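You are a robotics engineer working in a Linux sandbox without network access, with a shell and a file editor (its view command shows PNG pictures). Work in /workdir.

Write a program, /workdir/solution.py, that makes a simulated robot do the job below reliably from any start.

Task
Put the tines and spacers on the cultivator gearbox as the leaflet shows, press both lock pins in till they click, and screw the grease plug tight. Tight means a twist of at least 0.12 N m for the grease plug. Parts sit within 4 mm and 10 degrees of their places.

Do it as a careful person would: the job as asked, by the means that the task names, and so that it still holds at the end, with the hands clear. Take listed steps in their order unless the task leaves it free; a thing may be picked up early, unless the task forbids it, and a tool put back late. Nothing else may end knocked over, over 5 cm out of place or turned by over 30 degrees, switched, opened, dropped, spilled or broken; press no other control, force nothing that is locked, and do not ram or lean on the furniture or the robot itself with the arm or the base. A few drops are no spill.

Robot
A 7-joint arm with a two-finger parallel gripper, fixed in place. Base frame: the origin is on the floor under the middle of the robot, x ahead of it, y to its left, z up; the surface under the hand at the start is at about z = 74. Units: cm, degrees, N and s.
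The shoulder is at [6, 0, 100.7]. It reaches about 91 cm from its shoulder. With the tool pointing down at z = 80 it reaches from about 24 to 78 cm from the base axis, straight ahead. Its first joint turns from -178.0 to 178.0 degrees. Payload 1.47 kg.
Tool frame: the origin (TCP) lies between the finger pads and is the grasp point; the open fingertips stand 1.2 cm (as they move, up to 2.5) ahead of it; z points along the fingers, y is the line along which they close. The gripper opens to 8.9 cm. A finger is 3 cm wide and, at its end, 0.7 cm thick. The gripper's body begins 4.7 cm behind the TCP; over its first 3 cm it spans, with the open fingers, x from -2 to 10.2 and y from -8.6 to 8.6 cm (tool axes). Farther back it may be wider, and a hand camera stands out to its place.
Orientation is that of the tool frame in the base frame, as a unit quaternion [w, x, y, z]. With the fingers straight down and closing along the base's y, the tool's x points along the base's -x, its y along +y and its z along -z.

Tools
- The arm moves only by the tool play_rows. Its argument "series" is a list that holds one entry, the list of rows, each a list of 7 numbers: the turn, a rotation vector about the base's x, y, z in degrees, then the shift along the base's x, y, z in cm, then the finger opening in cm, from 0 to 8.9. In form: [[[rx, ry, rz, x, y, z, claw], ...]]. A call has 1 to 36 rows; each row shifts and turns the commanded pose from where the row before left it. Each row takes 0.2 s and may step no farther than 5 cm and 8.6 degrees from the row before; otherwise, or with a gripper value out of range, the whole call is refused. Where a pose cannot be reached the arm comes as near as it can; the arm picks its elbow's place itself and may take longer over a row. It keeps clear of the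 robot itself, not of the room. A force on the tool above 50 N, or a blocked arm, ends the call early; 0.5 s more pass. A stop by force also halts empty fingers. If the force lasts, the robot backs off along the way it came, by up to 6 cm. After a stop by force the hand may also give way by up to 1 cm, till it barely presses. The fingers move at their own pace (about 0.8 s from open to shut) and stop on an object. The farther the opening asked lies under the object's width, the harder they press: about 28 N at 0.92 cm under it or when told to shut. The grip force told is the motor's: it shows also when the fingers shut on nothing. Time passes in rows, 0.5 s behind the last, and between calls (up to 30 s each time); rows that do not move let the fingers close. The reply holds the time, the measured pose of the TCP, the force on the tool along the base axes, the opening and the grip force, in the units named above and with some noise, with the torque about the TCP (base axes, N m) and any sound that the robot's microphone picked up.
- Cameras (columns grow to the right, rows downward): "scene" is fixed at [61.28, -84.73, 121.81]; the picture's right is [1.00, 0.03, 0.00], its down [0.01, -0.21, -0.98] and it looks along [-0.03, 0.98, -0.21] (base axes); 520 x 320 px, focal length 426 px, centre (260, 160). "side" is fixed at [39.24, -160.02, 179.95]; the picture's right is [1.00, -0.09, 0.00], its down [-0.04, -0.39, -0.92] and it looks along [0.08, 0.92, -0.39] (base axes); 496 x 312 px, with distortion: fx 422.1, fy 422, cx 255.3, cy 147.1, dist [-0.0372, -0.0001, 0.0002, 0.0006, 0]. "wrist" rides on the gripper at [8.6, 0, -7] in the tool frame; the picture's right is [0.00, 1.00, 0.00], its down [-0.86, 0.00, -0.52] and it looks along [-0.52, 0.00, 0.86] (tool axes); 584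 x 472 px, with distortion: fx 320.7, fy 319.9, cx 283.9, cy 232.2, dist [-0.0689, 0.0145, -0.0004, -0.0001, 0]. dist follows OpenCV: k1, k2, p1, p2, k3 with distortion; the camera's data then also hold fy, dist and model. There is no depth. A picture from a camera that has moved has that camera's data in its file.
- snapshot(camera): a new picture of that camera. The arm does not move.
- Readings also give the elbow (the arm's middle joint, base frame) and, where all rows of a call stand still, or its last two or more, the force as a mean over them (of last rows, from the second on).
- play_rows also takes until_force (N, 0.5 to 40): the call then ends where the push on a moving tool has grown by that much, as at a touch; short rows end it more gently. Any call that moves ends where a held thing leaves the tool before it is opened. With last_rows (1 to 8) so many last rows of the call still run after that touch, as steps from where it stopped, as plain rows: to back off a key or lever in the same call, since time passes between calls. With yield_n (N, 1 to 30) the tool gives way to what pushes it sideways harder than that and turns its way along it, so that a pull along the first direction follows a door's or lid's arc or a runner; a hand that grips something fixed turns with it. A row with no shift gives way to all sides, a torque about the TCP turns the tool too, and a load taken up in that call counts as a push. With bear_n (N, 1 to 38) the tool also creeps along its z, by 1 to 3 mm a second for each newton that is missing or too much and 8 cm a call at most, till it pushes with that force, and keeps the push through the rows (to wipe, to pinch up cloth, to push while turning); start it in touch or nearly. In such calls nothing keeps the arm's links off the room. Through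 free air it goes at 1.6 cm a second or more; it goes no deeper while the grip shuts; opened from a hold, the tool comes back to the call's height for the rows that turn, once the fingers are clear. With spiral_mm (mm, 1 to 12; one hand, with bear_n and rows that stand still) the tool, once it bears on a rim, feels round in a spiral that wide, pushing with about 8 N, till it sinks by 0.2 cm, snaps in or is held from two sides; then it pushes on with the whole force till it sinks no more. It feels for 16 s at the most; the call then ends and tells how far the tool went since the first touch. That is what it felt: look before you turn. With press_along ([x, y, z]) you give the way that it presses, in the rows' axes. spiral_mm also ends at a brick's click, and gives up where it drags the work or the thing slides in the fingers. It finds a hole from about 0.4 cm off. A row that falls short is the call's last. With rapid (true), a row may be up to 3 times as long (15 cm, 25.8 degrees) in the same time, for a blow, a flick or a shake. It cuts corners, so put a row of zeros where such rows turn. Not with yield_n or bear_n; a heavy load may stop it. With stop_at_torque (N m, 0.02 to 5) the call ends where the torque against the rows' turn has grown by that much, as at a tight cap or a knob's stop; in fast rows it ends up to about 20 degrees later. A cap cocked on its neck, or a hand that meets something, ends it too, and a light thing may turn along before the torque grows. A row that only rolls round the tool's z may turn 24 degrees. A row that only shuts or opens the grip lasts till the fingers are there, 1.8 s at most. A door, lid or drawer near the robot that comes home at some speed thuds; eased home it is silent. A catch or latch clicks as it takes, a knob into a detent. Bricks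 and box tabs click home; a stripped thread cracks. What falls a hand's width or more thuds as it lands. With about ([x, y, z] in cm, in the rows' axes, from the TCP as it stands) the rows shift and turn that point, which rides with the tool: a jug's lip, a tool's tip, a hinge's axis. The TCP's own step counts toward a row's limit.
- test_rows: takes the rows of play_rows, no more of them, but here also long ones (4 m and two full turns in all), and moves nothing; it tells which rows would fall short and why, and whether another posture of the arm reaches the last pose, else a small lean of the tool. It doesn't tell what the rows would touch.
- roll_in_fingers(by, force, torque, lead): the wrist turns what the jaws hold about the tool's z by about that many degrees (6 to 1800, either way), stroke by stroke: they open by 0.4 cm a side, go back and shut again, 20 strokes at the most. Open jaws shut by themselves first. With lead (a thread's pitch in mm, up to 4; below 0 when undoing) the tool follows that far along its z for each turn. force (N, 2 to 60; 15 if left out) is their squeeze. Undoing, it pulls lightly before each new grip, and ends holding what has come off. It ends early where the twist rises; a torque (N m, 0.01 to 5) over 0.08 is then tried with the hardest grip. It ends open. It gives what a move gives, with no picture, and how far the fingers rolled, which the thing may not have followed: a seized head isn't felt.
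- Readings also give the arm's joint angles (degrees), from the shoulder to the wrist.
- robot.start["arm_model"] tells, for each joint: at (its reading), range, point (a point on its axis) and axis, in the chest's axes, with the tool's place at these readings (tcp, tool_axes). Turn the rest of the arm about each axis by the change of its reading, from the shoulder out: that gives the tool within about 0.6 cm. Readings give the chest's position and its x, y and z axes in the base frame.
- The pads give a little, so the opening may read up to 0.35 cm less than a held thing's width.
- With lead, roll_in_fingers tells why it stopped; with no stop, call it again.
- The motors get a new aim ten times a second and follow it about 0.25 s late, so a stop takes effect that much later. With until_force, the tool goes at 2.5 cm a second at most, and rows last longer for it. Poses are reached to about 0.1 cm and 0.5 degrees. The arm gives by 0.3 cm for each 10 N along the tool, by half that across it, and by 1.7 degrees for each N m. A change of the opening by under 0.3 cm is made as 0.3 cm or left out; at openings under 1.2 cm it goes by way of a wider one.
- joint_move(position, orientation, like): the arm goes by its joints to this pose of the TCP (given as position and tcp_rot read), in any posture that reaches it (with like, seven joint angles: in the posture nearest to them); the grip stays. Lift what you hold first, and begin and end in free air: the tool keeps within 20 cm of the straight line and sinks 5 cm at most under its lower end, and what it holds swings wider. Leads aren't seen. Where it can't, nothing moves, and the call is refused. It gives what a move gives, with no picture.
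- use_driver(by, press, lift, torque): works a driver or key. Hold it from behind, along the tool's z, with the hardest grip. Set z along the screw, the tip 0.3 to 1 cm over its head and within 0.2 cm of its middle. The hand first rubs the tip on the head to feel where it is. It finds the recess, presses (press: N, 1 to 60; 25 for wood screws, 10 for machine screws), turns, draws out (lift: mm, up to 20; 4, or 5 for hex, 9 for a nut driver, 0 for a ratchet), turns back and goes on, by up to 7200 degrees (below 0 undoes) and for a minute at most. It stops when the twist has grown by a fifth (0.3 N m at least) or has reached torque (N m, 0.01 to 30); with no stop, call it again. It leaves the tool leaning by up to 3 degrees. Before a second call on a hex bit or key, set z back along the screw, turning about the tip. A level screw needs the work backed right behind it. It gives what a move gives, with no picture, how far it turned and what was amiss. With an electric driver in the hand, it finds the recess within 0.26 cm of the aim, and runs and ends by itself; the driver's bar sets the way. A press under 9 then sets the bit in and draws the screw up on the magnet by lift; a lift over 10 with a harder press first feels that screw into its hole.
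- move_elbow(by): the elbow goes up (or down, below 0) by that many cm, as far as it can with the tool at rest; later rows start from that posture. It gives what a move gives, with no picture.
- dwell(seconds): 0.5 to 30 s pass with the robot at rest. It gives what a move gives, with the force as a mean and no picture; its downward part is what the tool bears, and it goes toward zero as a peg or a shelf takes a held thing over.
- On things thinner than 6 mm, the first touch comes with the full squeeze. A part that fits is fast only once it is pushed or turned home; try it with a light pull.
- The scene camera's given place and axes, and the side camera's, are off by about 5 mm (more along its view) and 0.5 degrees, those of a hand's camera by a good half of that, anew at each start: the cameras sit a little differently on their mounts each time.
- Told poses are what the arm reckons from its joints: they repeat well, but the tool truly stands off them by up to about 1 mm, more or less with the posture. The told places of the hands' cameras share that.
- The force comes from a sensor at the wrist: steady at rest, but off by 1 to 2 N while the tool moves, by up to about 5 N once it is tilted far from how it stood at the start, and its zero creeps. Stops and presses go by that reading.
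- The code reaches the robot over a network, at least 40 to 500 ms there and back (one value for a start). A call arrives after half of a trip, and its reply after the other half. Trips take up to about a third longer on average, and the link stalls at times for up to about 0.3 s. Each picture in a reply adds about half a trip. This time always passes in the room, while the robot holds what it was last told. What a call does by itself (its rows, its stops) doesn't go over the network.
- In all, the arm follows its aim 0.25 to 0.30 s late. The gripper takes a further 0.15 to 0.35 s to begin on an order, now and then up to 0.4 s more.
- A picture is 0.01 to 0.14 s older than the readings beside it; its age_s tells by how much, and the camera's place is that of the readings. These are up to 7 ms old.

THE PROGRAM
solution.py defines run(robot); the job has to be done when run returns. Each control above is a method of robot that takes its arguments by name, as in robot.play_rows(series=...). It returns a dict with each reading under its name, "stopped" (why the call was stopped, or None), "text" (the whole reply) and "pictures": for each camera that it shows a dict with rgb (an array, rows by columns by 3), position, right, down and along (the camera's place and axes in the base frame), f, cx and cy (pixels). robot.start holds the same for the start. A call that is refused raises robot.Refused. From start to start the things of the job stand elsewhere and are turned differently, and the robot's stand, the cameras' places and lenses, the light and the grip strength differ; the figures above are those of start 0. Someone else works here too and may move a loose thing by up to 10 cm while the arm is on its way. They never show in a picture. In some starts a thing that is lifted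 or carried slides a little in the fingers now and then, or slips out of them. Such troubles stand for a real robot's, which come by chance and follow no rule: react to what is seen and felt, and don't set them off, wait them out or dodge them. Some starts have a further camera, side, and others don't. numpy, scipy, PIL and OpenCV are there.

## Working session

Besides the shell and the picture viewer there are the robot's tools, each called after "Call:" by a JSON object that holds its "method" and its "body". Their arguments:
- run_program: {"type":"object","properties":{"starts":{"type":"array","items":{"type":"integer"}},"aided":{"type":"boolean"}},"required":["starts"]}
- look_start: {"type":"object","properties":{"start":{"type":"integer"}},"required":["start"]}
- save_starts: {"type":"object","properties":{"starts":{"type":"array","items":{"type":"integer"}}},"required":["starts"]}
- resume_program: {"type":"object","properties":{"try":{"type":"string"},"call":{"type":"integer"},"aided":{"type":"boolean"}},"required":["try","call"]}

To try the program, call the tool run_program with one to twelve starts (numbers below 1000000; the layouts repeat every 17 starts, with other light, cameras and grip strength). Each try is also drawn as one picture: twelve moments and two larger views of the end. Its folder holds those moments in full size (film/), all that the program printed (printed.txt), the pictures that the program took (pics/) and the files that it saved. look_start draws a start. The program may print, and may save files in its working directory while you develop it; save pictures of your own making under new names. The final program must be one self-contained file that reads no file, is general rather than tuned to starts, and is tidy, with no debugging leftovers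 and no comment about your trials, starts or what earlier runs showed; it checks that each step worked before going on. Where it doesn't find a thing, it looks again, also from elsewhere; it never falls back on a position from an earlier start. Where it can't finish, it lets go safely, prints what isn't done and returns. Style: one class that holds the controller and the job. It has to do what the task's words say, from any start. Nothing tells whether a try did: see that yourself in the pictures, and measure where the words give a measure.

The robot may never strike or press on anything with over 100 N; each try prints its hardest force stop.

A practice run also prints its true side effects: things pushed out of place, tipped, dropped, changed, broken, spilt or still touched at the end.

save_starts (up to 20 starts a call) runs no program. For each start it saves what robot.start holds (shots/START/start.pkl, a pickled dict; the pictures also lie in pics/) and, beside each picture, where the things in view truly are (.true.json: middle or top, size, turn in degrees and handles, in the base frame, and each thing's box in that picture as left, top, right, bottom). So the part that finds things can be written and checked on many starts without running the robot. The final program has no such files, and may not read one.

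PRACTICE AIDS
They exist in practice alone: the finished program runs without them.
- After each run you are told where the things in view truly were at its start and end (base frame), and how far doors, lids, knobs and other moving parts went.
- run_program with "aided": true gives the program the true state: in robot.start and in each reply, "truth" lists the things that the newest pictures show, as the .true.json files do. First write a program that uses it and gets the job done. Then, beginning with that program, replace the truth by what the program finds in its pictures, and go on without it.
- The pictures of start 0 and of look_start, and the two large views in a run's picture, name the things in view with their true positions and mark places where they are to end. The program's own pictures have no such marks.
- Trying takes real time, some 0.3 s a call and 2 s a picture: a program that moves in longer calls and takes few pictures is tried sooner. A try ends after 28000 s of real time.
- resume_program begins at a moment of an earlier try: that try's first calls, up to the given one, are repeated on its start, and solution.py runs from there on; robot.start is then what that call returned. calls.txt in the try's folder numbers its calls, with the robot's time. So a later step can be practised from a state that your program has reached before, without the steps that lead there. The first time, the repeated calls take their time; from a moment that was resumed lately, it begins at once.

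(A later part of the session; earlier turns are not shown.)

```bash
cd /workdir && cat src/20_vision.py src/22_parts.py
```

```text
    # ---------------------------------------------------------------- pictures

    def look(self):
        self.rest()
        return self.new_view(self.robot.snapshot(camera="wrist"))

    def new_view(self, reply):
        """The wrist picture of a reply, free of distortion, and the pixels that the hand hides in it."""
        picture = reply["pictures"]["wrist"]
        K = np.array([[picture["f"], 0, picture["cx"]], [0, picture.get("fy", picture["f"]), picture["cy"]], [0, 0, 1]])
        view = SimpleNamespace(rgb=cv2.undistort(picture["rgb"].astype(np.float32), K, np.array(picture.get("dist", np.zeros(5)))),
                               focal=K.diagonal()[:2], centre=K[:2, 2], position=np.array(picture["position"]),
                               axes=Rotation.from_matrix(np.column_stack([picture[k] for k in ("right", "down", "along")])).as_matrix())
        view.hand = np.zeros(view.rgb.shape[:2], np.uint8)
        position, R = self.pose
        for piece in finger_pieces(self.reply["width"]):
            fill(view.hand, self.project(view, position + piece @ R.T))
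        return view

    def camera(self, view):
        """The camera's pose in the board frame, corrected for how it sits on its mount."""
        return (self.axes.T @ (view.position + view.axes @ self.mount[:3] - self.origin),
                self.axes.T @ view.axes @ turn(self.mount[3:], 1))

    def project(self, view, points):
        position, R = self.camera(view)
        local = (points - position) @ R
        return local[..., :2] / np.maximum(local[..., 2:], 0.5) * view.focal + view.centre

    def on_level(self, view, pixels, height):
        position, R = self.camera(view)
        rays = np.insert((pixels - view.centre) / view.focal, 2, 1, axis=-1) @ R.T
        return position + rays * (height - position[2]) / np.minimum(rays[..., 2:], -1e-3)

    def sample(self, view, image, points, outside=0):
        """The image's values at a two-dimensional array of points."""
        pixels = self.project(view, points).astype(np.float32)
        return cv2.remap(image, pixels, None, cv2.INTER_LINEAR, borderValue=outside)

    # ---------------------------------------------------------------- finding the board

    def match_plate(self, view, reach, step, turns):
        """Move the board frame to where the gearbox's blue foot plate fits best; returns how well it does."""
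        red, green, blue = cv2.split(cv2.GaussianBlur(view.rgb, (0, 0), 1) + 4)
        vote = np.clip(np.minimum(blue / green - 1.05, blue / red - 1.1) * 12, -1, 1) * (view.hand == 0)
        level = lambda half: np.dstack([*np.meshgrid(*[np.arange(-half, half + 0.01, step)] * 2), np.ones([round(2 * half / step) + 1] * 2)])
        votes, best = self.sample(view, vote.astype(np.float32), level(reach + 20)), (-np.inf,)
        for degrees in turns:
            x, y, _ = cv2.split(abs(level(20) @ turn(Z, degrees)))
            out = np.maximum(x - 13, y - 7)
            inside, around = (out < 0.01) & (out > -3) & (x > 4), (out > 0.01) & (out < 3) & (x > 4)
            scores = cv2.matchTemplate(votes, np.float32(inside / inside.sum() - around / around.sum()), cv2.TM_CCORR)
            _, score, _, corner = cv2.minMaxLoc(scores)
            best = max(best, (score / 2, degrees, corner))
        score, degrees, corner = best
        self.origin = self.origin + self.axes @ np.r_[np.multiply(corner, step) - reach, 0]
        self.axes = self.axes @ turn(Z, degrees)
        if self.axes[:, 1] @ (self.origin - self.joint_points[0]) < 0:
            self.axes = self.axes @ turn(Z, 180)
        return score

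    def find_hole(self, view, middle, half, search):
        """The pixel in the middle of a dark hole in a level face, or None. Unequal halves make it a slot."""
        res, rim = 0.04, 0.3
        grey = view.rgb.mean(2)
        steps = np.arange(-round((max(half) + rim) / res), round((max(half) + rim) / res) + 1) * res
        wide = np.arange(-round(search / res) - len(steps) // 2, round(search / res) + len(steps) // 2 + 1) * res
        patch = middle + np.dstack([*np.meshgrid(wide, wide), np.zeros([len(wide)] * 2)])
        if angle(unit(self.camera(view)[0] - middle), Z) > 44 or self.sample(view, view.hand, patch, 1).mean() > 0.2:
            return None
        slot = half[0] != half[1]
        outline = lambda x, y: np.maximum(abs(x) / half[0], abs(y) / half[1]) if slot else np.hypot(x, y) / half[0]
        size = outline(*np.meshgrid(steps, steps))
        scores = cv2.matchTemplate(self.sample(view, grey, patch), cv2.GaussianBlur(np.float32(size > 1), (0, 0), 1.2),
                                   cv2.TM_CCOEFF_NORMED, mask=np.float32(size < 1 + rim / max(half)))
        _, score, _, (column, row) = cv2.minMaxLoc(np.nan_to_num(scores, posinf=0, neginf=0))
        found = patch[row + len(steps) // 2, column + len(steps) // 2]
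        t, across = np.arange(32) * np.pi / 16, np.linspace(-0.2, 0.2, 41)
        rays = np.column_stack([np.cos(t), np.sin(t), 0 * t])
        terms = np.column_stack([rays[:, :2], np.ones(32), np.cos(2 * t)])
        for _ in range(3):
            profile = self.sample(view, grey, found + rays[:, None] * (1 / outline(*rays.T[:2])[:, None] + across)[..., None])
            rise = np.maximum(np.gradient(cv2.GaussianBlur(profile, (9, 1), 2), axis=1), 0) ** 3
            offsets = rise @ across / (rise.sum(1) + 1e-9)
            shift = np.linalg.lstsq(terms, offsets, rcond=None)[0]
            found = found + (*shift[:2], 0)
        return self.project(view, found) if score > 0.75 and np.std(offsets - terms @ shift) < 0.04 else None

    def calibrate(self, views):
        """Fit the board's pose and the camera's mount to the holes in the views; returns the sightings that agree."""
        start = np.r_[self.origin, rotvec(self.axes)[2], np.zeros(6)]
        leeway = np.array([2, 2, 0.1, 2, 0.3, 0.3, 0.6, 0.4, 0.4, 0.4])
        start[2] = BOARD_HEIGHT

        def misses(x):
            self.origin, self.axes, self.mount = x[:3], turn(Z, x[3]), x[4:]
            apart = [(self.project(view, hole) - pixel) / view.focal * np.linalg.norm(hole - self.camera(view)[0])
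                     for view, hole, pixel in seen]
            return np.r_[np.ravel(apart) / 0.03, (x - start) / leeway]

        for search in (1.0, 0.4):
            seen = [(view, np.array(hole), self.find_hole(view, np.array(hole), half, search)) for view in views for hole, half in HOLES
                    if half[0] == half[1] or abs(unit(self.camera(view)[0] - hole)[0]) < 0.3]
            seen = [sighting for sighting in seen if sighting[2] is not None]
            errors = misses(least_squares(misses, np.r_[self.origin, rotvec(self.axes)[2], self.mount], loss="cauchy").x)
        return int((np.hypot(*errors[:-10].reshape(-1, 2).T) < 2.5).sum())

    def view_from(self, place, angles):
        """The view from a place, or None if the arm cannot get there."""
        pose = (np.array(place, float), hand(*angles))
        if self.strain(pose) == np.inf:
            return None
        self.travel(pose, None if self.held else 8.9)
        return self.look()

    def find_board(self):
        """Find the board from where the hand is, else from further places round the robot; returns views of it."""
        start, view = np.array(self.reply["position"]), self.new_view(self.reply)
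        for bearing in (0, 0, 30, -30, 60, -60, 90, -90):
            self.origin, self.axes = np.r_[(turn(Z, bearing) @ start)[:2], BOARD_HEIGHT], np.eye(3)
            if view is None:
                self.swing_to((40 * Z, hand(np.degrees(np.arctan2(*self.origin[1::-1])), -31)))
                view = self.look()
            if self.match_plate(view, 70, 1.0, range(0, 180, 5)) > 0.3:
                views = self.measure_board(9)
                if views:
                    return views
            view = None
        raise RuntimeError("the gearbox and its board are nowhere to be seen")

    def measure_board(self, sightings):
        """Put the board frame right, by the foot plate and then by that many sightings of holes; returns the views, or None."""
        views = [self.view_from(*SURVEY[0])]
        if views[0] is None or self.match_plate(views[0], 20, 0.5, range(-30, 31, 3)) < 0.35:
            return None
        self.match_plate(views[0], 1, 0.125, np.arange(-3, 3.1, 0.5))
        for count, viewpoint in enumerate(SEARCH[1:], 2):
            views += filter(None, [self.view_from(*viewpoint)])
            if count >= len(SURVEY) and self.calibrate(views) >= sightings:
                return views
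        return None

    def check_board(self):
        """Measure the board anew, and go by that if it has been shifted."""
        before, shifted = (self.origin, self.axes, self.mount), False
        try:
            if self.measure_board(6):
                shifted = max(np.linalg.norm(self.origin - before[0] + x * (self.axes - before[1])[:, 0]) for x in (-20, 20)) > 0.25
            self.knocked = False
        finally:
            if not shifted:
                self.origin, self.axes, self.mount = before

    def survey(self):
        """Find the board, measure it, and find the pins and the plug on it."""
        views = self.find_board()
        self.balance_colours(views[0])
        pegs = [part for part in self.parts if part.kind in PEGS]
        for part in reversed(pegs):
            score, pose = self.find(part, views)[0]
            part.pose = pose if score > SURE[part.kind] else None
        for part in pegs:
            if part.pose is None:
                self.search(part)
        if pegs[0].pose[0][0] < pegs[1].pose[0][0]:
            pegs[0].pose, pegs[1].pose = pegs[1].pose, pegs[0].pose

    # ---------------------------------------------------------------- seeing parts

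    def balance_colours(self, view):
        """Take the board's wood as the measure of light and colour."""
        bare = grid((-24, 24), (-11, -8), (0, 0), step=0.5)[None]
        self.wood = np.median(self.sample(view, view.rgb, bare)[self.sample(view, view.hand, bare, 1) == 0], axis=0)

    def tone(self, view):
        return np.log((cv2.GaussianBlur(view.rgb, (0, 0), 0.7) + 8) / (self.wood + 8)).astype(np.float32)

    def evidence(self, view, part, position=None):
        """For each colour of a part, where the view shows it (up to 1), does not (down to -1), or cannot tell (0).

        Other things of a like colour say nothing for it, and those in front of the position nothing against it."""
        eye, R = self.camera(view)
        things = self.fixtures + [(p.pose[0] + piece @ p.pose[1].T, COLOURS[p.kind][n % len(COLOURS[p.kind])])
                                  for p in self.parts if p is not part and p.pose is not None
                                  for n, piece in enumerate(self.pieces[p.kind])]
        things = [(piece, colour, depth) for piece, colour in things for depth in [((piece - eye) @ R[:, 2]).min()] if depth > 1]

        def covered(chosen, with_hand):
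            mask = view.hand * np.uint8(with_hand)
            for piece in chosen:
                fill(mask, self.project(view, piece))
            return cv2.dilate(mask, np.ones((4, 4))) > 0

        tone = self.tone(view)
        reach = np.inf if position is None else (position - eye) @ R[:, 2] + 1
        hidden, votes = covered([piece for piece, _, depth in things if depth < reach and piece[:, 2].max() > 1], True), []
        for colour in COLOURS[part.kind]:
            vote = likeness(tone, colour)
            alike = covered([piece for piece, other, _ in things if other in ALIKE[colour]], "black" in ALIKE[colour])
            sure = np.maximum(likeness(tone, "deep blue"), 0) if colour == "blue" else 0
            votes.append(np.where(vote > 0, np.where(alike, sure, vote), vote * ~hidden).astype(np.float32))
        return votes, hidden

    def windows(self, views, part, position):
        found = [self.window(view, part, position) for view in views]
        return sorted(filter(None, found), key=lambda window: -window.shown)[:4]

    def window(self, view, part, position):
        """The square of a view's evidence round a part at a position, or None if that is out of sight."""
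        eye, R = self.camera(view)
        depth, middle = (position - eye) @ R[:, 2], self.project(view, position)
        if depth < 4 or (middle < -20).any() or (middle > np.add(view.hand.shape[::-1], 20)).any():
            return None
        kind, (votes, hidden) = part.kind, self.evidence(view, part, position)
        size = 160 if kind == "tine" else 64
        half = view.focal[0] * (1.2 * np.linalg.norm(self.points[kind], axis=1).max() + 0.9) / depth
        scale = size / (2 * half)
        warp = np.column_stack([np.eye(2) * scale, (size - 1) / 2 - middle * scale])

        def cut(image, **options):
            return cv2.warpAffine(cv2.GaussianBlur(image, (0, 0), 0.3 / scale), warp, (size, size), **options)

        votes = np.dstack([cut(vote) for vote in votes])
        return SimpleNamespace(view=view, eye=eye, R=R, focal=view.focal * scale * 4, size=size, votes=votes,
                               tone=self.tone(view), hidden=np.uint8(hidden), shown=np.maximum(votes[..., 0], 0).sum(),
                               centre=(view.centre - middle) * scale * 4 + (4 * size - 1) / 2)

    def draw(self, window, kind, pose):
        """The part's silhouette in a window, one layer for each of its colours."""
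        R, shift = pose[1].T @ window.R, (pose[0] - window.eye) @ window.R

        def pixels(points):
            local = points @ R + shift
            return local[:, :2] / np.maximum(local[:, 2:], 0.5) * window.focal + window.centre

        layers = np.zeros((len(COLOURS[kind]), 4 * window.size, 4 * window.size), np.uint8)
        for n, piece in enumerate(self.pieces[kind]):
            fill(layers[n % len(layers)], pixels(piece), 255)
        if kind not in PEGS:
            ends = np.split(pixels(prism(BORE, *SHAPES[kind][0][1:])).astype(np.float32), 2)
            area, through = cv2.intersectConvexConvex(*map(cv2.convexHull, ends))
            if area > 1:
                fill(layers[0], through[:, 0], 0)
        layers[1:] &= ~layers[0]
        return np.dstack([cv2.resize(layer, (window.size,) * 2, interpolation=cv2.INTER_AREA) for layer in layers]) / np.float32(255)

    def agreement(self, windows, kind, pose):
        """How well the silhouette fits the part's colour in the windows, at best 1."""
        scores, weights = [0.0], [1e-6]
        for window in windows:
            shape = self.draw(window, kind, pose)
            band = np.atleast_3d(cv2.dilate(shape, np.ones((7, 7)))) - shape
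            filled = (shape * window.votes - 0.5 * band * np.maximum(window.votes, 0)).sum((0, 1))
            scores.append(filled.sum() / (shape.sum() + 1))
            weights.append(window.shown ** 2)
        return np.average(scores, weights=weights)

    def edge_matches(self, window, kind, pose, reach):
        """For points on the part's edges: the point, the nearest sharp edge's pixel and normal, how far that is, and how clear."""
        view, (points, along) = window.view, seen_edges(kind, (window.eye - pose[0]) @ pose[1])
        pixels, ahead = (self.project(view, pose[0] + p @ pose[1].T) for p in (points, points + 0.01 * along))
        free = self.sample(view, window.hidden, (pose[0] + points @ pose[1].T)[None], 1)[0] == 0
        normals, across = unit((ahead - pixels)[:, ::-1] * (1, -1)), np.arange(-9, 9.1, 0.5)
        profiles = np.exp(cv2.remap(window.tone, np.float32(pixels[:, None] + across[:, None] * normals[:, None]), None,
                                    cv2.INTER_LINEAR, borderMode=cv2.BORDER_REPLICATE))
        slopes = np.linalg.norm(np.gradient(profiles, 0.5, axis=1), axis=2)
        sharp = (slopes[:, 5:-5] - (slopes[:, :-10] + slopes[:, 10:]) / 2) / profiles[:, 5:-5].mean(2)
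        peak = (slopes[:, 5:-5] >= slopes[:, 4:-6]) & (slopes[:, 5:-5] >= slopes[:, 6:-4])
        clear = np.clip(sharp / 0.12, 0, 1) * peak
        best = np.argmax(clear * np.exp(-0.5 * (across[5:-5] / reach) ** 2), axis=1)
        offsets = across[5:-5][best]
        return points, pixels + offsets[:, None] * normals, normals, offsets, clear[np.arange(len(best)), best] * free, free

    def score(self, windows, kind, pose):
        """How well a part at a pose explains the colours and edges in the windows, at best 1."""
        if not windows:
            return 0.0
        offsets, clear, free = map(np.concatenate, zip(*[self.edge_matches(window, kind, pose, 1)[3:] for window in windows]))
        support = np.average(np.where(free, clear * np.exp(-0.5 * offsets ** 2), 0.2), weights=free + 0.3)
        return 0.65 * support + 0.35 * self.agreement(windows, kind, pose)

    def fit(self, windows, kind, pose, leeway, axes=np.eye(3), rough=True):
        """The pose near this one that fits the windows best, first by silhouettes, if it is rough, and then by edges.

        leeway is the pose's doubt along and about the axes."""
        def moved(x):
            return pose[0] + axes @ x[:3], turn(axes @ x[3:], 1) @ pose[1]

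        def area_misses(x):
            wrong = [abs(window.votes) * self.draw(window, kind, moved(x)) - np.maximum(window.votes, 0) for window in windows]
            return np.concatenate([x / leeway] + [0.45 * cv2.GaussianBlur(image, (0, 0), blur).ravel() for image in wrong])

        def edge_misses(x):
            position, R = moved(x)
            return np.concatenate([x / leeway] + [
                0.5 * np.linalg.norm(position + points @ R.T - window.eye, axis=1) / np.linalg.norm(position - window.eye) * np.sqrt(clear / (1 + (2 * offsets / reach) ** 2)) * ((self.project(window.view, position + points @ R.T) - pixels) * normals).sum(1)
                for window, (points, pixels, normals, offsets, clear, _) in zip(windows, matches)])

        def improved(misses, x):
            steps = np.diag(np.repeat((0.15, 1.0) if kind == "tine" else (0.06, 3.0), 3))[leeway > (0.02, 0.02, 0.02, 0.5, 0.5, 0.5)]
            J = np.column_stack([misses(x + step) - misses(x - step) for step in steps]) / 2
            change = np.clip(-np.linalg.solve(J.T @ J, J.T @ misses(x)), -12, 12) @ steps
            return min((x + t * change for t in (0, 0.4, 1, 2)), key=lambda x: np.square(misses(x)).sum())

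        x = np.zeros(6)
        for blur in (3, 2, 2, 1.2, 1.2) * rough * (2 if kind == "tine" else 1):
            x = improved(area_misses, x)
        for reach in (4, 3, 2, 2, 1.5, 1):
            matches = [self.edge_matches(window, kind, moved(x), reach) for window in windows]
            x = improved(edge_misses, x)
        return moved(x)

    def fit_resting(self, windows, kind, pose):
        """The best fit near a pose with the part at rest on the board or the table: (score, pose)."""
        for _ in range(3):
            before, pose = pose, settled(self.points[kind], self.fit(windows, kind, pose, ON_LEVEL))
            if abs(pose[0][2] - before[0][2]) < 0.05:
                break
        inside = kind != "tine" and sunk(pose[0] + self.points[kind] @ pose[1].T) > 0.3
        return self.score(windows, kind, pose) - 0.3 * inside, pose

    def blobs(self, view, part):
        """The places on the table where a view shows about as much of the part's colour as the part has."""
        radius, start, end = SHAPES[part.kind][-1 if part.kind == "tine" else 0]
        mask = cv2.morphologyEx(np.uint8(self.evidence(view, part)[0][0] > 0.3), cv2.MORPH_CLOSE, np.ones((3, 3)))
        _, _, boxes, middles = cv2.connectedComponentsWithStats(cv2.morphologyEx(mask, cv2.MORPH_OPEN, np.ones((4, 4))))
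        places = self.on_level(view, middles[1:], min(radius, 1.2))
        areas = boxes[1:, 4] * np.square(np.linalg.norm(places - self.camera(view)[0], axis=1) / view.focal[0])
        share = areas / max(np.pi * radius ** 2, 2 * radius * (end - start))
        return places[(share > 0.2) & (share < 4) & (abs(places[:, 0]) < 52) & (places[:, 1] > -23.5) & (places[:, 1] < 21)]

    def find_at(self, part, views, place):
        """The best fit of the part near a place, lying in any way: (score, pose)."""
        kind, windows, fits = part.kind, self.windows(views, part, place), [(0.0, None)]
        for turns in resting_turns(kind):
            guesses = [set_down(self.points[kind], (place, R)) for R in turns]
            guesses.sort(key=lambda pose: -self.agreement(windows, kind, pose))
            fits += [self.fit_resting(windows, kind, pose) for pose in guesses[:3 if kind == "tine" else 12] if windows]
        return max(fits, key=lambda fit: fit[0])

    def find(self, part, views, near=np.zeros(3), within=np.inf):
        """Fits of the part wherever the views show its colour, the best first: (score, pose)."""
        places = []
        for place in (place for view in views for place in self.blobs(view, part)):
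            if np.linalg.norm((place - near)[:2]) < within and all(np.linalg.norm(place - other) > 1 for other in places):
                places.append(place)
        return sorted([self.find_at(part, views, place) for place in places] + [(0.0, None)], key=lambda fit: -fit[0])

    def close_views(self, part, place):
        """Two views of a place from near and from different sides, where there are such."""
        obstacles, views, sights = self.obstacles(part), [], []
        tree, far = cKDTree(obstacles), 10 * (part.kind == "tine")
        for distance, tilt, heading in ((d + far, t, h) for d in (19, 25, 31) for t in (0, -20, 15) for h in (90, 0, 180, 45, 135, -45, -135, -90)):
            R = hand(heading, tilt)
            sight = R @ (-0.52, 0, 0.86)
            pose = (place - distance * sight - R @ (8.6, 0, -7), R)
            if (len(views) < 2 and all(angle(sight, other) > 35 for other in sights) and self.clearance(pose, 8.9, obstacles) > 1.5
                    and tree.query(place - np.arange(3, distance, 0.5)[:, None] * sight)[0].min() > 1 and self.strain(pose) < 2):
                views.append(self.view_from(pose[0], (heading, tilt)))
                sights.append(sight)
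        return views

    def examine(self, part, guess):
        """Look from near at what may be the part; True if it is, with its pose noted."""
        part.pose, kind = guess, part.kind
        views, part.pose = self.close_views(part, guess[0]), None
        fits = [self.find(part, views, guess[0], 3)[0], self.find_at(part, views, guess[0])]
        for pose in filter(None, [max(fits, key=lambda fit: fit[0])[1], guess]):
            windows = self.windows(views, part, pose[0])
            propped = self.fit(windows, kind, pose, ANYHOW)
            fits.append((self.score(windows, kind, propped) - 0.06, propped))
        score, pose = max(fits, key=lambda fit: fit[0])
        if score > SURE[kind]:
            pose = self.find_key(views, pose, part.last) if kind == "tine" else pose
            part.pose, part.examined = pose, True
            part.mounted = self.off_seat(part, pose[0]) < 0.45 and abs(pose[1][:, 0] @ part.way) > 0.93
        return score > SURE[kind]

    def find_key(self, views, pose, last):
        """Of the three like poses of a tine's arms, the one that has the flat of the bore where the views show it."""
        y, z = np.meshgrid(*[np.arange(-1.5, 1.51, 0.05)] * 2)
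        bore = cv2.GaussianBlur(np.float32((np.hypot(y, z) > 0.93) | (z > 0.68)), (0, 0), 1.5)[6:-6, 6:-6]
        hub = np.float32(np.hypot(y, z) < 1.2)[6:-6, 6:-6]

        def match(view, R):
            x = SHAPES["tine"][0][2] * np.sign((self.camera(view)[0] - pose[0]) @ R[:, 0])
            face = self.sample(view, np.exp(self.tone(view)[..., 0]), pose[0] + np.dstack([0 * y + x, y, z]) @ R.T)
            return np.nan_to_num(cv2.matchTemplate(face, bore, cv2.TM_CCOEFF_NORMED, mask=hub), posinf=0).max()

        return pose[0], max((pose[1] @ turn(X, spin) for spin in (0, 120, 240)),
                            key=lambda R: max([0.8] + [match(view, R) for view in views]) + 0.01 * R[:, 2] @ last[1][:, 2])

    @staticmethod
    def off_seat(part, position):
        """How far a position is from the way between a part's mouth and its seat."""
        depth = np.clip((position - part.mouth) @ part.way, 0.3, (part.seat - part.mouth) @ part.way + 0.5)
        return np.linalg.norm(part.mouth + depth * part.way - position)

    def search(self, part):
        """Look for a part from place after place, beginning near where it was last."""
        at_rest = part.last and part.last[0][2] < set_down(self.points[part.kind], part.last)[0][2] + 0.5
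        if part.last and (at_rest or self.off_seat(part, part.last[0]) < 2) and self.examine(part, part.last):
            return
        views, examined = [], []
        near = part.last[0] if part.last else np.zeros(3)
        for viewpoint in sorted(SEARCH, key=lambda viewpoint: np.linalg.norm((viewpoint[0] - near)[:2])):
            views += filter(None, [self.view_from(*viewpoint)])
            for score, pose in self.find(part, views[-3:])[:3]:
                if score > SURE[part.kind] - 0.02 * len(views) and all(np.linalg.norm(pose[0] - other) > 1.5 for other in examined):
                    examined.append(pose[0])
                    if self.examine(part, pose):
                        return
        raise RuntimeError("the %s is nowhere to be seen" % part.name)

    def locate(self, part):
        """Look at a part from where the hand is and bring its pose up to date; None if it does not lie so.

        The more the view grazes the board, the less it is trusted for the distance."""
        view, kind, before = self.look(), part.kind, part.pose
        windows = self.windows([view], part, before[0])
        fits = [self.fit(windows, kind, before, ON_LEVEL, rough=rough) for rough in (False, True)]
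        score, pose = max(((self.score(windows, kind, pose), pose) for pose in fits), key=lambda fit: fit[0])
        sight = before[0] - self.camera(view)[0]
        ahead, doubt = unit(sight * (1, 1, 0)), 0.15 * max(0, np.hypot(*sight[:2]) / max(-sight[2], 1) - 1)
        pose = (pose[0] - np.clip((pose[0] - before[0]) @ ahead, -doubt, doubt) * ahead, pose[1])
        if before is part.home:
            pose = before if np.linalg.norm(pose[0] - before[0]) < 0.6 else pose
        elif kind != "tine" and not part.mounted:
            otherwise = self.find(part, [view], before[0], 2.5)[0][0]
            score *= otherwise < score + (0.3 if part.examined else 0.08)
        part.pose, part.last = pose if score > 0.55 * SURE[kind] else None, before

    def see_held(self, part, least):
        """Look at the held part, and note how it sits in the fingers if that is more than least from what was thought.

        Returns by how much that is."""
        before, (position, R), kind = self.held_pose(), self.pose, part.kind
        windows = self.windows([self.look()], part, before[0])
        across = unit(np.cross(Z + 0.01 * R[:, 2], R[:, 1]))
        axes = np.column_stack([across, R[:, 1], np.cross(across, R[:, 1])])
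        starts = [(before, IN_HAND, False), (before, IN_HAND, True)]
        if kind == "tine":
            slid = [(before[0] + axes @ (aside, 0, down), turn(R[:, 1], swing) @ before[1])
                    for aside in np.arange(-2, 2.1, 1) for down in np.arange(0, 4.1, 0.8) for swing in range(-24, 25, 8)]
            starts += [(pose, 2.5 * IN_HAND, True) for pose in sorted(slid, key=lambda pose: -self.agreement(windows, kind, pose))[:6]]
        fits = [(self.score(windows, kind, pose) - 0.06 * rough, pose)
                for start, leeway, rough in starts for pose in [self.fit(windows, kind, start, leeway, axes, rough)]]
        score, pose = max(fits, key=lambda fit: fit[0])
        apart = max(np.linalg.norm(pose[0] - before[0]), np.linalg.norm(rotvec(pose[1] @ before[1].T)) / 25)
        if apart < (0 if kind == "tine" else least) or score < (1 if kind == "tine" else 0.6) * SURE[kind]:
            return 0.0
        part.hold = new_hold(R.T @ (pose[0] - position), R.T @ pose[1], part.hold.width, part.hold.back)
        return apart
```

```bash
cd /workdir && sed -n 286,362p src/00_head.py
```

```text
        length = SHAPES[kind][1][2] - start
        others += [new_hold((x, -start - length / 2, fingertip(length) - reach), turn(Z, 90), length) for x in (0, 1.0, -1.0)]
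    return fitting, others


def tine_holds():
    """A tine is fitted pinched by its disc, between two arms. A fallen one is moved by an arm's tip or by its hub."""
    fitting = [new_hold((-5 * np.sin(np.radians(lean)), 0, fingertip(0.3) + 1.85), hand(90, -lean - gap).T, 0.3, 8.0)
               for gap in (0, 60, -60, 120, -120, 180) for lean in (0, 10, -10, 19, -19)]
    others = []
    for lean, depth in ((0, 0.9), (20, 0.85), (-20, 0.85), (40, 0.45), (-40, 0.45)):
        for corners, degrees in zip(part_pieces("tine")[3::2], TINE_TURNS):
            inward, across = unit(corners[:4].mean(0) - corners[4:].mean(0)), turn(X, degrees) @ Z
            R = turn(Y, lean) @ np.array([across, np.cross(inward, across), inward])
            others.append(new_hold((fingertip(0.3) - depth) * Z - R @ corners.mean(0), R, 0.3))
    for stub in (round_hold("tine", *grip) for grip in ((0, 0, -0.27, 0), (25, 1.5, -0.27, -0.35), (45, 1.5, -0.27, 0))):
        others += [new_hold(stub.at, stub.R @ turn(X, spin) @ turn(Z, face), stub.width)
                   for spin in range(0, 360, 30) for face in (0, 180)]
    return fitting, others


def part_holds(kind):
    """The ways to hold a part, with the camera on either side, each with a cost."""
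    (fitting, others), points = tine_holds() if kind == "tine" else round_holds(kind), part_points(kind)
    holds = [SimpleNamespace(at=flip @ hold.at, R=flip @ hold.R, width=hold.width, back=hold.back, fitting=n < len(fitting),
                             cost=1.5 * np.sqrt(n / len(fitting + others)))
             for n, hold in enumerate(fitting + others) for flip in (np.eye(3), turn(Z, 180))]
    return [hold for hold in holds if hand_gap(hold.at + points @ hold.R.T, hold.width + 0.5).min() > 0]


def hand_gap(points, opening):
    """Distance of points, given in the tool frame, from the fingers, the hand and its camera."""
    x, y, z = points[:, 0], abs(points[:, 1]), points[:, 2]
    back, half = fingertip(opening) - z, opening / 2
    outer = half + np.interp(back, [0, 3.2, 5.6], [0.7, 1.5, 4.15])
    finger = np.maximum.reduce([abs(x) - 1.5, half - y, y - outer, -back, back - 10])
    body = np.maximum.reduce([abs(x) - np.interp(-z, [7.4, 7.7, 10], [2, 4, 4.3]), y - 5.3, z + 4.7, -z - 29,
                              (abs(x) + y) / np.sqrt(2) - np.interp(-z, [15, 18], [5.3, 6.8])])
    camera = np.maximum.reduce([abs(x - 6.3) - 4.1, y - 4.5, z + 5.8, -z - 12])
    return np.minimum.reduce([finger, body, camera])


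def hand_corners(opening):
    """The outermost points of the hand in the tool frame."""
    half, tip = opening / 2, fingertip(opening)
    rims = [(x, y, z) for x in (-1.5, 0, 1.5) for y, z in ((half, tip), (half + 0.7, tip), (half + 4.15, tip - 5.6))]
    rims += [(10.4, 4.5, -5.8), (10.4, 4.5, -12), (-4, 4.3, -7.7), (-4.3, 4.3, -10)]
    return np.vstack([rims, np.multiply(rims, (1, -1, 1))])


def finger_pieces(opening):
    """The fingers, their links and the palm as convex pieces in the tool frame."""
    half, tip = opening / 2, fingertip(opening)
    pad = [(x, y, tip - back) for x in (-1.5, 1.5) for y, back in ((half, 0), (half + 0.7, 0), (half, 5), (half + 1.6, 3.2))]
    link = [(x, y, z) for x in (-1.6, 1.6) for y, z in ((half + 0.3, tip - 4), (half + 1.9, tip - 4), (half + 3, tip - 5.8), (6, -7), (1, -7))]
    palm = grid((-2.2, 2.2), (-6, 6), (-8, -5.2), step=20)
    return [np.multiply(piece, (1, side, 1)) for piece in (pad, link) for side in (1, -1)] + [palm]


def fill(mask, pixels, value=1):
    """Paint the convex hull of the pixels."""
    cv2.fillConvexPoly(mask, cv2.convexHull(np.int32(np.clip(pixels, -4000, 4000) * 16)), value, cv2.LINE_8, 4)


def likeness(tone, colour):
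    """How much each pixel, as logarithms relative to the board's wood, looks like a colour: -1 to 1."""
    light, red, blue = tone.mean(2), tone[..., 0] - tone[..., 1], tone[..., 2] - tone[..., 1]
    grey = np.minimum.reduce([(red + 0.25) / 0.06, (0.4 - red) / 0.1, (0.42 - blue) / 0.08, (blue + 0.3) / 0.1])
    if colour == "black":
        light = light - np.clip(cv2.morphologyEx(light, cv2.MORPH_CLOSE, np.ones((71, 71))), -0.9, 0)
        vote = np.minimum.reduce([grey, (-0.55 - light) / 0.2, np.maximum((blue - red - 0.05) / 0.1, (-0.95 - light) / 0.25)])
    elif colour == "steel":
        vote = np.minimum(grey, np.clip((blue - red - 0.14) / 0.08, -np.clip((light + 1.2) / 0.5, 0, 1), np.clip((light + 1.7) / 0.7, 0.1, 1)))
    elif colour == "red":
        vote = np.maximum(np.minimum((red - np.interp(light, [-2.6, -1.8], [0.2, 0.5])) / 0.2, (blue + 0.4) / 0.1), np.minimum(-(light + 2.6) / 0.5, 0))
    elif colour in ("blue", "deep blue"):
        vote = np.minimum((blue - 0.36) / 0.1, (blue - red - (0.6 if colour == "blue" else 1.25)) / 0.15)
```

```bash
cd /workdir && cat src/30_plan.py src/40_job.py
```

```text
    # ---------------------------------------------------------------- choosing a hold

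    @staticmethod
    def lift(part, pose):
        """The way up from a pose, out of a cradle or a holder."""
        return (0.0 if part.mounted else 8.5 if part.kind == "tine" and abs(pose[1][2, 0]) < 0.2 else 3.0) * Z

    def best_pose(self, kind, hold, place, opening, obstacles, way):
        """The easiest tool pose that has a part at a place, with room to back off and to go a way: (cost, pose)."""
        best = (np.inf, None)
        turns = [place[1] @ turn(X, spin) @ hold.R.T for spin in ([0] if kind == "tine" else range(0, 360, 10))]
        for R in sorted(turns, key=lambda R: R[2, 2]):
            pose, lean = (place[0] - R @ hold.at, R), angle(-R[:, 2], Z)
            cost = (lean / (36 if kind == "tine" else 60)) ** 2
            if lean > 66 or cost >= best[0]:
                break
            if min(self.headroom(pose, width) for width in (opening, hold.width)) < 0.08:
                continue
            gap = min(self.clearance(pose, width, obstacles) for width in (opening, hold.width))
            if gap < 0.08:
                continue
            near = [(pose[0] + t * step, R) for step in (way, -hold.back * R[:, 2]) for t in (0.3, 0.6, 1)]
            room = min(self.clearance(other, opening, obstacles) for other in near)
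            cost += 2 * max(0, 0.6 - gap) + max(0, 1 - room)
            if room > 0.08 and cost < best[0]:
                best = min(best, (cost + max(self.strain(other) for other in (pose, near[2], near[5])), pose), key=lambda option: option[0])
        return best

    def takes(self, part, pose, holds, obstacles, swing=0):
        """The ways to take a part that lies at a pose, the easiest first; the closing fingers may have to swing it round."""
        found, R = [], turn(Z, swing) @ pose[1]
        lies = [(pose[0], R)] + [(pose[0], R @ turn(Z, 180))] * (part.kind not in PEGS + ("tine",))
        span = 2 * abs(self.points[part.kind] @ pose[1].T @ frame_along(R[:, 0])[:, 1]).max()
        for hold, lie in ((hold, lie) for hold in holds for lie in lies):
            best = SimpleNamespace(cost=np.inf)
            for play, risk in ((1.6, 0), (1.0, 0.5), (0.55, 1.2)):
                opening = (span if swing else hold.width) + play
                if hold.cost + risk < best.cost:
                    cost, pick = self.best_pose(part.kind, hold, lie, opening, obstacles, self.lift(part, pose))
                    cost += sum(2 for missed in part.missed if pick and steps_between(missed, pick, 0.7, 12) == 1)
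                    if hold.cost + risk + cost < best.cost:
                        best = SimpleNamespace(cost=hold.cost + risk + cost, hold=hold, pick=pick, opening=opening, swing=swing)
            found += [best] * int(best.cost < np.inf)
        return sorted(found, key=lambda take: take.cost)

    def plan(self, part, takes, places, obstacles, way=None):
        """The easiest pair of a take and one of the places, given as (cost, pose), to bring the part to; or None.

        The place is come at from the given way off, else from above."""
        best, least = None, np.inf
        for take, (extra, place) in ((take, place) for take in takes for place in places):
            if take.cost + extra < least:
                cost, put = self.best_pose(part.kind, take.hold, place, take.hold.width + 1.0, obstacles,
                                           self.lift(part, place) if way is None else way)
                cost += take.cost + extra + (np.linalg.norm(rotvec(put[1] @ take.pick[1].T)) / 240 if put else 0)
                if cost < least:
                    best, least = SimpleNamespace(take=take, put=put, place=place, cost=cost), cost
        return best

    def plan_fitting(self, part, obstacles):
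        takes = self.takes(part, part.pose, [hold for hold in self.holds[part.kind] if hold.fitting], obstacles)
        if part.kind in PEGS:
            proud = 1.4 if part.kind == "lock pin" else 0.0
            return self.plan(part, takes, [(0, (part.seat + proud * Z, frame_along(-Z)))], obstacles)
        turns = [np.eye(3), turn(Z, 180)] if part.kind == "tine" else [frame_along(part.way)]
        return self.plan(part, takes, [(0, (part.seat, R)) for R in turns], obstacles, part.mouth - part.way - part.seat)

    def plan_aside(self, part):
        """A plan that brings a part to a better place than the one it has."""
        obstacles = self.obstacles(part)
        takes = self.takes(part, part.pose, self.holds[part.kind], obstacles)
        if not takes and part.kind != "tine":
            holds = [hold for hold in self.holds[part.kind] if hold.width == self.holds[part.kind][0].width]
            for swing in (15, 30, 42, 52):
                takes = takes or [take for sign in (1, -1) for take in self.takes(part, part.pose, holds, obstacles, sign * swing)]
        places = self.rest_places(part) if takes else []
        here = min([cost for cost, place in places if steps_between(place, part.pose, 1.5, 22) == 1] + [np.inf])
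        return self.plan(part, takes[:25], [(cost, place) for cost, place in places if cost < here], obstacles)

    def obstacles_in_turn(self, part):
        """What will be in the way of a part when its turn has come."""
        stack = [other for other in self.parts if part.kind in PEGS and other.kind not in PEGS]
        return np.vstack([self.obstacles(part, *stack)] + [other.seat + self.points[other.kind] for other in stack])

    def rest_places(self, part):
        """Free places to lay a part down, with the cost of going on from there: (cost, pose)."""
        points, obstacles, holds = self.points[part.kind], self.obstacles_in_turn(part), self.holds[part.kind]
        tree, spots, places = cKDTree(np.vstack([self.obstacles(part), obstacles])), [], []
        if part.kind == "tine":
            spots = [np.array([x, y, 1.0]) for x in (20, -20) for y in (-8, -6)]
            turns = [turn(Z, heading) @ frame_along(face * Z) for heading in range(0, 60, 15) for face in (1, -1)]
            holds, extra = [hold for hold in holds if hold.width > 1 and abs(hold.R[2, 0]) < 0.8], 8
        else:
            for spot in sorted(grid((-15, 15), (-15, -13), (1, 1), step=1), key=lambda spot: -tree.query(spot)[0]):
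                if len(spots) < 4 and all(np.linalg.norm(spot - other) > 3 for other in spots):
                    spots.append(spot)
            turns = [turn(Z, heading) for heading in (range(0, 360, 30) if part.kind in PEGS else (50, 70, 90, 110, 130))]
            turns += [frame_along(-Z)] * (part.kind != "lock pin")
            holds, extra = [hold for hold in holds if hold.fitting][:4 if part.kind == "lock pin" else 10], 0
        for spot, R in ((spot, R) for spot in spots for R in turns):
            pose = set_down(points, (spot - 0.8 * R[:, 0] * (part.kind == "lock pin"), R))
            placed = pose[0] + points @ R.T
            if tree.query(placed)[0].min() > 0.5 and not floor_height(placed).any():
                cost = extra + 2 * (part.kind not in PEGS + ("tine",) and abs(R[2, 0]) > 0.9)
                places += [(cost + take.cost, (pose[0] + 0.03 * Z, R)) for take in self.takes(part, pose, holds, obstacles)[:1]]
        places = sorted(places, key=lambda place: place[0])[:14]
        if part.kind == "tine":
            places += self.upright_places(part)
        elif part.home:
            places.append((0.0, (part.home[0] + 0.1 * Z, part.home[1])))
        return sorted(places, key=lambda place: place[0])

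    def upright_places(self, part):
        """A tine in a free holder, or leaning against an empty inner holder's front; the farther its flat is from the top, the dearer."""
        places, others = [], [other.pose[0] for other in self.parts if other.kind == "tine" and other is not part and other.pose]
        for spin, face in ((spin, face) for spin in range(-120, 181, 60) for face in (0, 180)):
            for kind, (x, y, z), _ in STACK:
                spot = np.array([part.side * x, y, z + 0.1])
                if kind == "tine" and all(np.linalg.norm(spot - other) > 6 for other in others):
                    places.append((abs(spin) / 40, (spot, turn(X, spin) @ turn(Z, face))))
            for extra, spot in ((1, np.multiply(LEANING, (part.side, 1, 1))), (3, np.multiply(LEANING, (-part.side, 1, 1)))):
                if all(np.linalg.norm(spot - other) > 6 for other in others):
                    leaning = [set_down(self.points["tine"], (spot, turn(X, -15) @ turn(Z, 90 + face) @ turn(X, spin + rock)))
                               for rock in range(-8, 9)]
                    places.append((extra + abs(spin) / 40, min(leaning, key=lambda pose: pose[0][2])))
        return places
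    # ---------------------------------------------------------------- handling

    def tool_for(self, part, place, near):
        """The tool pose, turned as little as may be from near, that has the held part at a place."""
        if part.kind == "tine":
            R = place[1] @ part.hold.R.T
        else:
            now, wanted = near @ part.hold.R[:, 0], place[1][:, 0]
            if part.kind not in PEGS and now @ wanted < 0:
                wanted = -wanted
            R = turn(unit(np.cross(now, wanted)), angle(now, wanted)) @ near
        return place[0] - R @ part.hold.at, R

    def choose(self, part, obstacles):
        """A plan that fits the part among the obstacles, else one that lays it down in a better way."""
        fitting, tine = self.plan_fitting(part, obstacles), part.kind == "tine"
        aside = None if part.mounted or fitting and fitting.cost < (4 if tine else 4 + 2 * part.moves) else self.plan_aside(part)
        if aside and (tine or not fitting or aside.take.cost < fitting.take.cost):
            return aside, False
        return fitting, True

    def approach(self, part, early):
        """Bring the open hand before a part and see that it is there; returns the plan, whether that fits it, and the grip's pose."""
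        for _ in range(6):
            for other in self.parts:
                if other.pose is None:
                    self.search(other)
            if part.kind in PEGS and part.mounted:
                return None, True, None
            plan, fits = self.choose(part, self.obstacles_in_turn(part) if early else self.obstacles(part))
            if plan is None or early and fits:
                return plan, fits, None
            before, take = part.pose, plan.take
            self.travel(backed_off(take.pick, take.hold), take.opening)
            self.locate(part)
            if part.pose and np.linalg.norm(part.pose[0] - before[0]) < 0.7 and angle(part.pose[1][:, 0], before[1][:, 0]) < 15:
                part.hold = take.hold
                pose = self.tool_for(part, (part.pose[0], turn(Z, take.swing) @ part.pose[1]), take.pick[1])
                if self.clearance(pose, take.opening, self.obstacles(part)) > 0:
                    return plan, fits, pose
        raise RuntimeError("it is not where it was just seen")

    def grip(self, part, pose):
        """Go the last way to a pose, close the fingers on the part and lift it."""
        self.free_move((pose[0] - 1.8 * pose[1][:, 2], pose[1]))
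        for _ in range(2):
            if not self.move(pose, step=0.5, until_force=5) or np.linalg.norm(self.pose[0] - pose[0]) < 0.2:
                break
        else:
            self.give_up_grip(part, pose, "the fingers met something on the way down")
        opening, width = self.opening, self.set_fingers(part.hold.width - 1.0)
        if not max(0.12, part.hold.width - 0.35) < width < part.hold.width + 0.25:
            self.set_fingers(opening)
            self.give_up_grip(part, pose, "the fingers closed to %.2f cm, they do not have it" % width)
        self.held, part.examined = part, False
        if part.kind != "tine" or part.mounted:
            self.free_move((pose[0] + self.lift(part, part.pose), pose[1]), step=1.5)
        else:
            self.free_move(*self.way_out())
            if self.see_held(part, 0) > 1.2:
                raise RuntimeError("it has slid in the fingers")

    def give_up_grip(self, part, pose, reason):
        self.move(backed_off(self.pose, part.hold), step=2.0)
        part.missed.append(pose)
        self.lose(part)
        raise RuntimeError(reason)

    def carry(self, part, place, near, least=0.4):
        """Bring the held part to a place in free air, by how it is seen to sit in the fingers."""
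        self.travel(self.tool_for(part, place, near))
        if abs(self.reply["width"] - part.hold.width) > 0.4:
            raise RuntimeError("it has turned over in the fingers")
        self.see_held(part, least)
        self.settle_at(self.tool_for(part, place, near))

    def let_go(self):
        part = self.held
        part.pose, self.held = self.held_pose(), None
        self.set_fingers(self.reply["width"] + 1.0)
        self.free_move(backed_off(self.pose, part.hold), step=2.0)

    def lay_down(self, part, plan):
        """Lower the held part on to the plan's place; where it meets something early, as at a holder's slot, try beside it."""
        lift = self.lift(part, plan.place)
        self.carry(part, (plan.place[0] + lift, plan.place[1]), plan.put[1])
        for aside in (0, 0.25, -0.25, 0.5, -0.5, 0):
            position, R = self.tool_for(part, (plan.place[0] + aside * X, plan.place[1]), plan.put[1])
            if aside:
                self.move((position + (self.pose[0][2] - position[2] + 0.5) * Z, R), step=0.5)
            self.move((position, R), step=0.5, until_force=3)
            if self.pose[0][2] < position[2] + 1:
                break
        self.let_go()
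        part.moves += 1
        part.pose = part.last = plan.place
        if part.kind == "tine":
            self.examine(part, plan.place)
        else:
            self.locate(part)

    def free_hand(self):
        """Lay down what the fingers still hold."""
        part = self.held
        if part and not part.mounted:
            take = SimpleNamespace(cost=0, hold=part.hold, pick=self.pose)
            plan = self.plan(part, [take], self.rest_places(part), self.obstacles())
            if plan and abs(self.reply["width"] - part.hold.width) < 0.4:
                return self.lay_down(part, plan)
            self.travel((np.array([5.0 if self.pose[0][0] > 0 else -5.0, -14, 16]), hand(90 if self.held.kind == "tine" else 0)))
            self.shift(-16 * Z, step=0.5, until_force=3)
        if part:
            self.let_go()
            self.lose(part)

    def fetch(self, part, early=False):
        """Take a part in a hold that it can be fitted with, laying it down anew first where there is none.

        Early, it only sees to it that there will be such a hold when the part's turn has come."""
        for _ in range(6):
            plan, fits, pose = self.approach(part, early)
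            if part.kind in PEGS and part.mounted or plan and early and fits:
                return plan
            if plan is None:
                self.clear_round(part)
            else:
                self.grip(part, pose)
                if fits:
                    return plan
                self.lay_down(part, plan)
        raise RuntimeError("it cannot be laid so that it can be fitted")

    def clear_round(self, part):
        """Move a loose neighbour that keeps the fingers from a part."""
        for other in self.parts:
            if other.kind in PEGS and other is not part and other.pose and not other.mounted and np.linalg.norm(other.pose[0] - part.pose[0]) < 7:
                plan = self.plan_aside(other)
                if plan:
                    self.travel(backed_off(plan.take.pick, plan.take.hold), plan.take.opening)
                    self.locate(other)
                    if other.pose and np.linalg.norm(other.pose[0] - plan.take.pick[0] - plan.take.pick[1] @ plan.take.hold.at) < 0.7:
                        other.hold = plan.take.hold
                        self.grip(other, self.tool_for(other, other.pose, plan.take.pick[1]))
                        self.lay_down(other, plan)
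                    return
        raise RuntimeError("the fingers cannot get at it where it lies")

    # ---------------------------------------------------------------- the job

    def feel_round(self, part):
        self.rest(30, bear_n=8, spiral_mm=5, press_along=(self.axes @ part.way).tolist())

    def feel_in(self, part, plan, gap, depth, push):
        """From a gap before its mouth, put the held part that deep on the shaft or into its hole."""
        def gone():
            return (self.held_pose()[0] - part.mouth) @ part.way

        for least in (0.4, 0.1, 0.1):
            self.carry(part, (part.mouth - gap * part.way, plan.place[1]), plan.put[1], least)
            for attempt in range(3):
                if attempt == 2:
                    self.feel_round(part)
                if gone() < depth:
                    self.shift(part.way * (depth + 0.7 - gone()), step=0.2, until_force=push)
                if gone() > depth:
                    part.mounted = True
                    return
            self.shift(-part.way * (gap + gone()), step=0.5)
        raise RuntimeError("it does not go in")

    def slide_on(self, part):
        plan = self.fetch(part)
        if not part.mounted:
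            self.feel_in(part, plan, 0.9, 0.9, 6)
        for options in ({"until_force": 8}, {"until_force": 8}, {"until_force": 12, "yield_n": 2}):
            self.shift(part.way * ((part.seat - self.held_pose()[0]) @ part.way + 0.3), step=0.5, **options)
            short = (part.seat - self.held_pose()[0]) @ part.way
            if short < 0.15:
                break
        self.let_go()
        part.pose = (part.seat - max(short, 0) * part.way, plan.place[1])
        if short > 0.3:
            raise RuntimeError("it stopped %.1f cm short of its place" % short)

    def set_in(self, part):
        """Stand a peg in its hole, unless it is there."""
        plan = self.fetch(part)
        if self.held:
            self.feel_in(part, plan, 0.6, 0.25 if part.kind == "lock pin" else 0.2, 4)
            if part.kind == "grease plug" and angle(-self.pose[1][:, 2], Z) > 30:
                self.feel_round(part)
            self.let_go()

    def lock_pin(self, part):
        """Stand a pin in its hole and press it home with the shut fingertips; a stretched arm leans the hand for that."""
        self.set_in(part)
        turns = [hand(90 - 90 * part.side, 0, lean) for lean in (0, 8, 16)]
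        poses = [(part.seat + (0.7 * part.side, 0, 0.95 + 2.6) - fingertip(0) * R[:, 2], R) for R in turns]
        above = min(poses, key=lambda pose: self.strain(pose) + angle(-pose[1][:, 2], Z) / 12)
        self.travel(above, 0.0)
        for attempt in range(4):
            self.heard = ""
            self.settle_at(above)
            self.shift(-2.9 * Z, step=0.3, until_force=3)
            proud = self.pose[0][2] - above[0][2] + 2.6
            if proud < -0.2:
                self.shift(3 * Z, step=1.5)
                self.lose(part)
                raise RuntimeError("it is not in its hole any more")
            if attempt < 2:
                self.shift(-(proud + 1.4) * Z, step=0.1, until_force=36, yield_n=2)
            else:
                self.rest(20, bear_n=38, yield_n=2, press_along=(0, 0, -1))
            self.shift(3 * Z, step=1.5)
            if "snap" in self.heard or "click" in self.heard:
                part.pose = (part.seat, frame_along(-Z))
                return
        raise RuntimeError("it does not click")

    def screw_plug(self, part):
        """Stand the plug in its hole, see that it is there, and turn it in till the twist has risen."""
        self.set_in(part)
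        height = np.clip(part.pose[0][2], part.seat[2] - 0.5, part.seat[2])
        grip = (np.array([0, 0, height + fingertip(2.5) - 0.5]), hand(90))
        self.travel((grip[0] + 4 * Z, grip[1]), 4.5)
        if not part.examined:
            self.locate(part)
            if part.pose is None or np.hypot(*part.pose[0][:2]) > 0.35:
                self.lose(part)
                raise RuntimeError("it does not stand in its hole")
        self.settle_at(grip)
        for _ in range(4):
            stopped = self.call("roll_in_fingers", by=1440, force=15, torque=0.22, lead=1.5)
            if stopped:
                break
        part.pose = (np.array([0, 0, height + self.pose[0][2] - grip[0][2]]), frame_along(-Z))
        self.set_fingers(4.5)
        self.shift(5 * Z)
        if "rose to the torque" not in (stopped or ""):
            self.lose(part)
            raise RuntimeError("it did not get tight")

    def recover(self):
        """After a mishap, free the hand and see whether the board is where it was; after a knock, see to that first."""
        if self.held and self.knocked and not self.held.mounted:
            self.see_held(self.held, 0.4)
            self.free_move(*self.way_out())
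            self.check_board()
            self.free_hand()
        else:
            self.free_hand()
            self.check_board()

    def persist(self, part, step, *arguments):
        """Try a step till it works."""
        for attempt in range(7):
            try:
                if attempt:
                    self.recover()
                return step(part, *arguments)
            except RuntimeError as trouble:
                print("%s: %s" % (part.name, trouble))
        raise RuntimeError("no success with the " + part.name)

    def run(self):
        try:
            self.survey()
            pegs = [part for part in self.parts if part.kind in PEGS]
            for part in pegs:
                self.persist(part, self.fetch, True)
            for part in self.parts:
                self.persist(part, {"lock pin": self.lock_pin, "grease plug": self.screw_plug}.get(part.kind, self.slide_on))
                part.done = True
        except RuntimeError as trouble:
            print("Stopped:", trouble)
        for last_step in (self.free_hand, lambda: self.free_move(*self.way_to(self.raised(self.pose, 30)))):
            try:
                last_step()
            except RuntimeError as trouble:
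                print("On leaving:", trouble)
        undone = [part.name for part in self.parts if not part.done]
        print("Not done: " + ", ".join(undone) if undone else "All parts are on, both pins clicked and the plug is tight.")


def run(robot):
    Assembler(robot).run()
```

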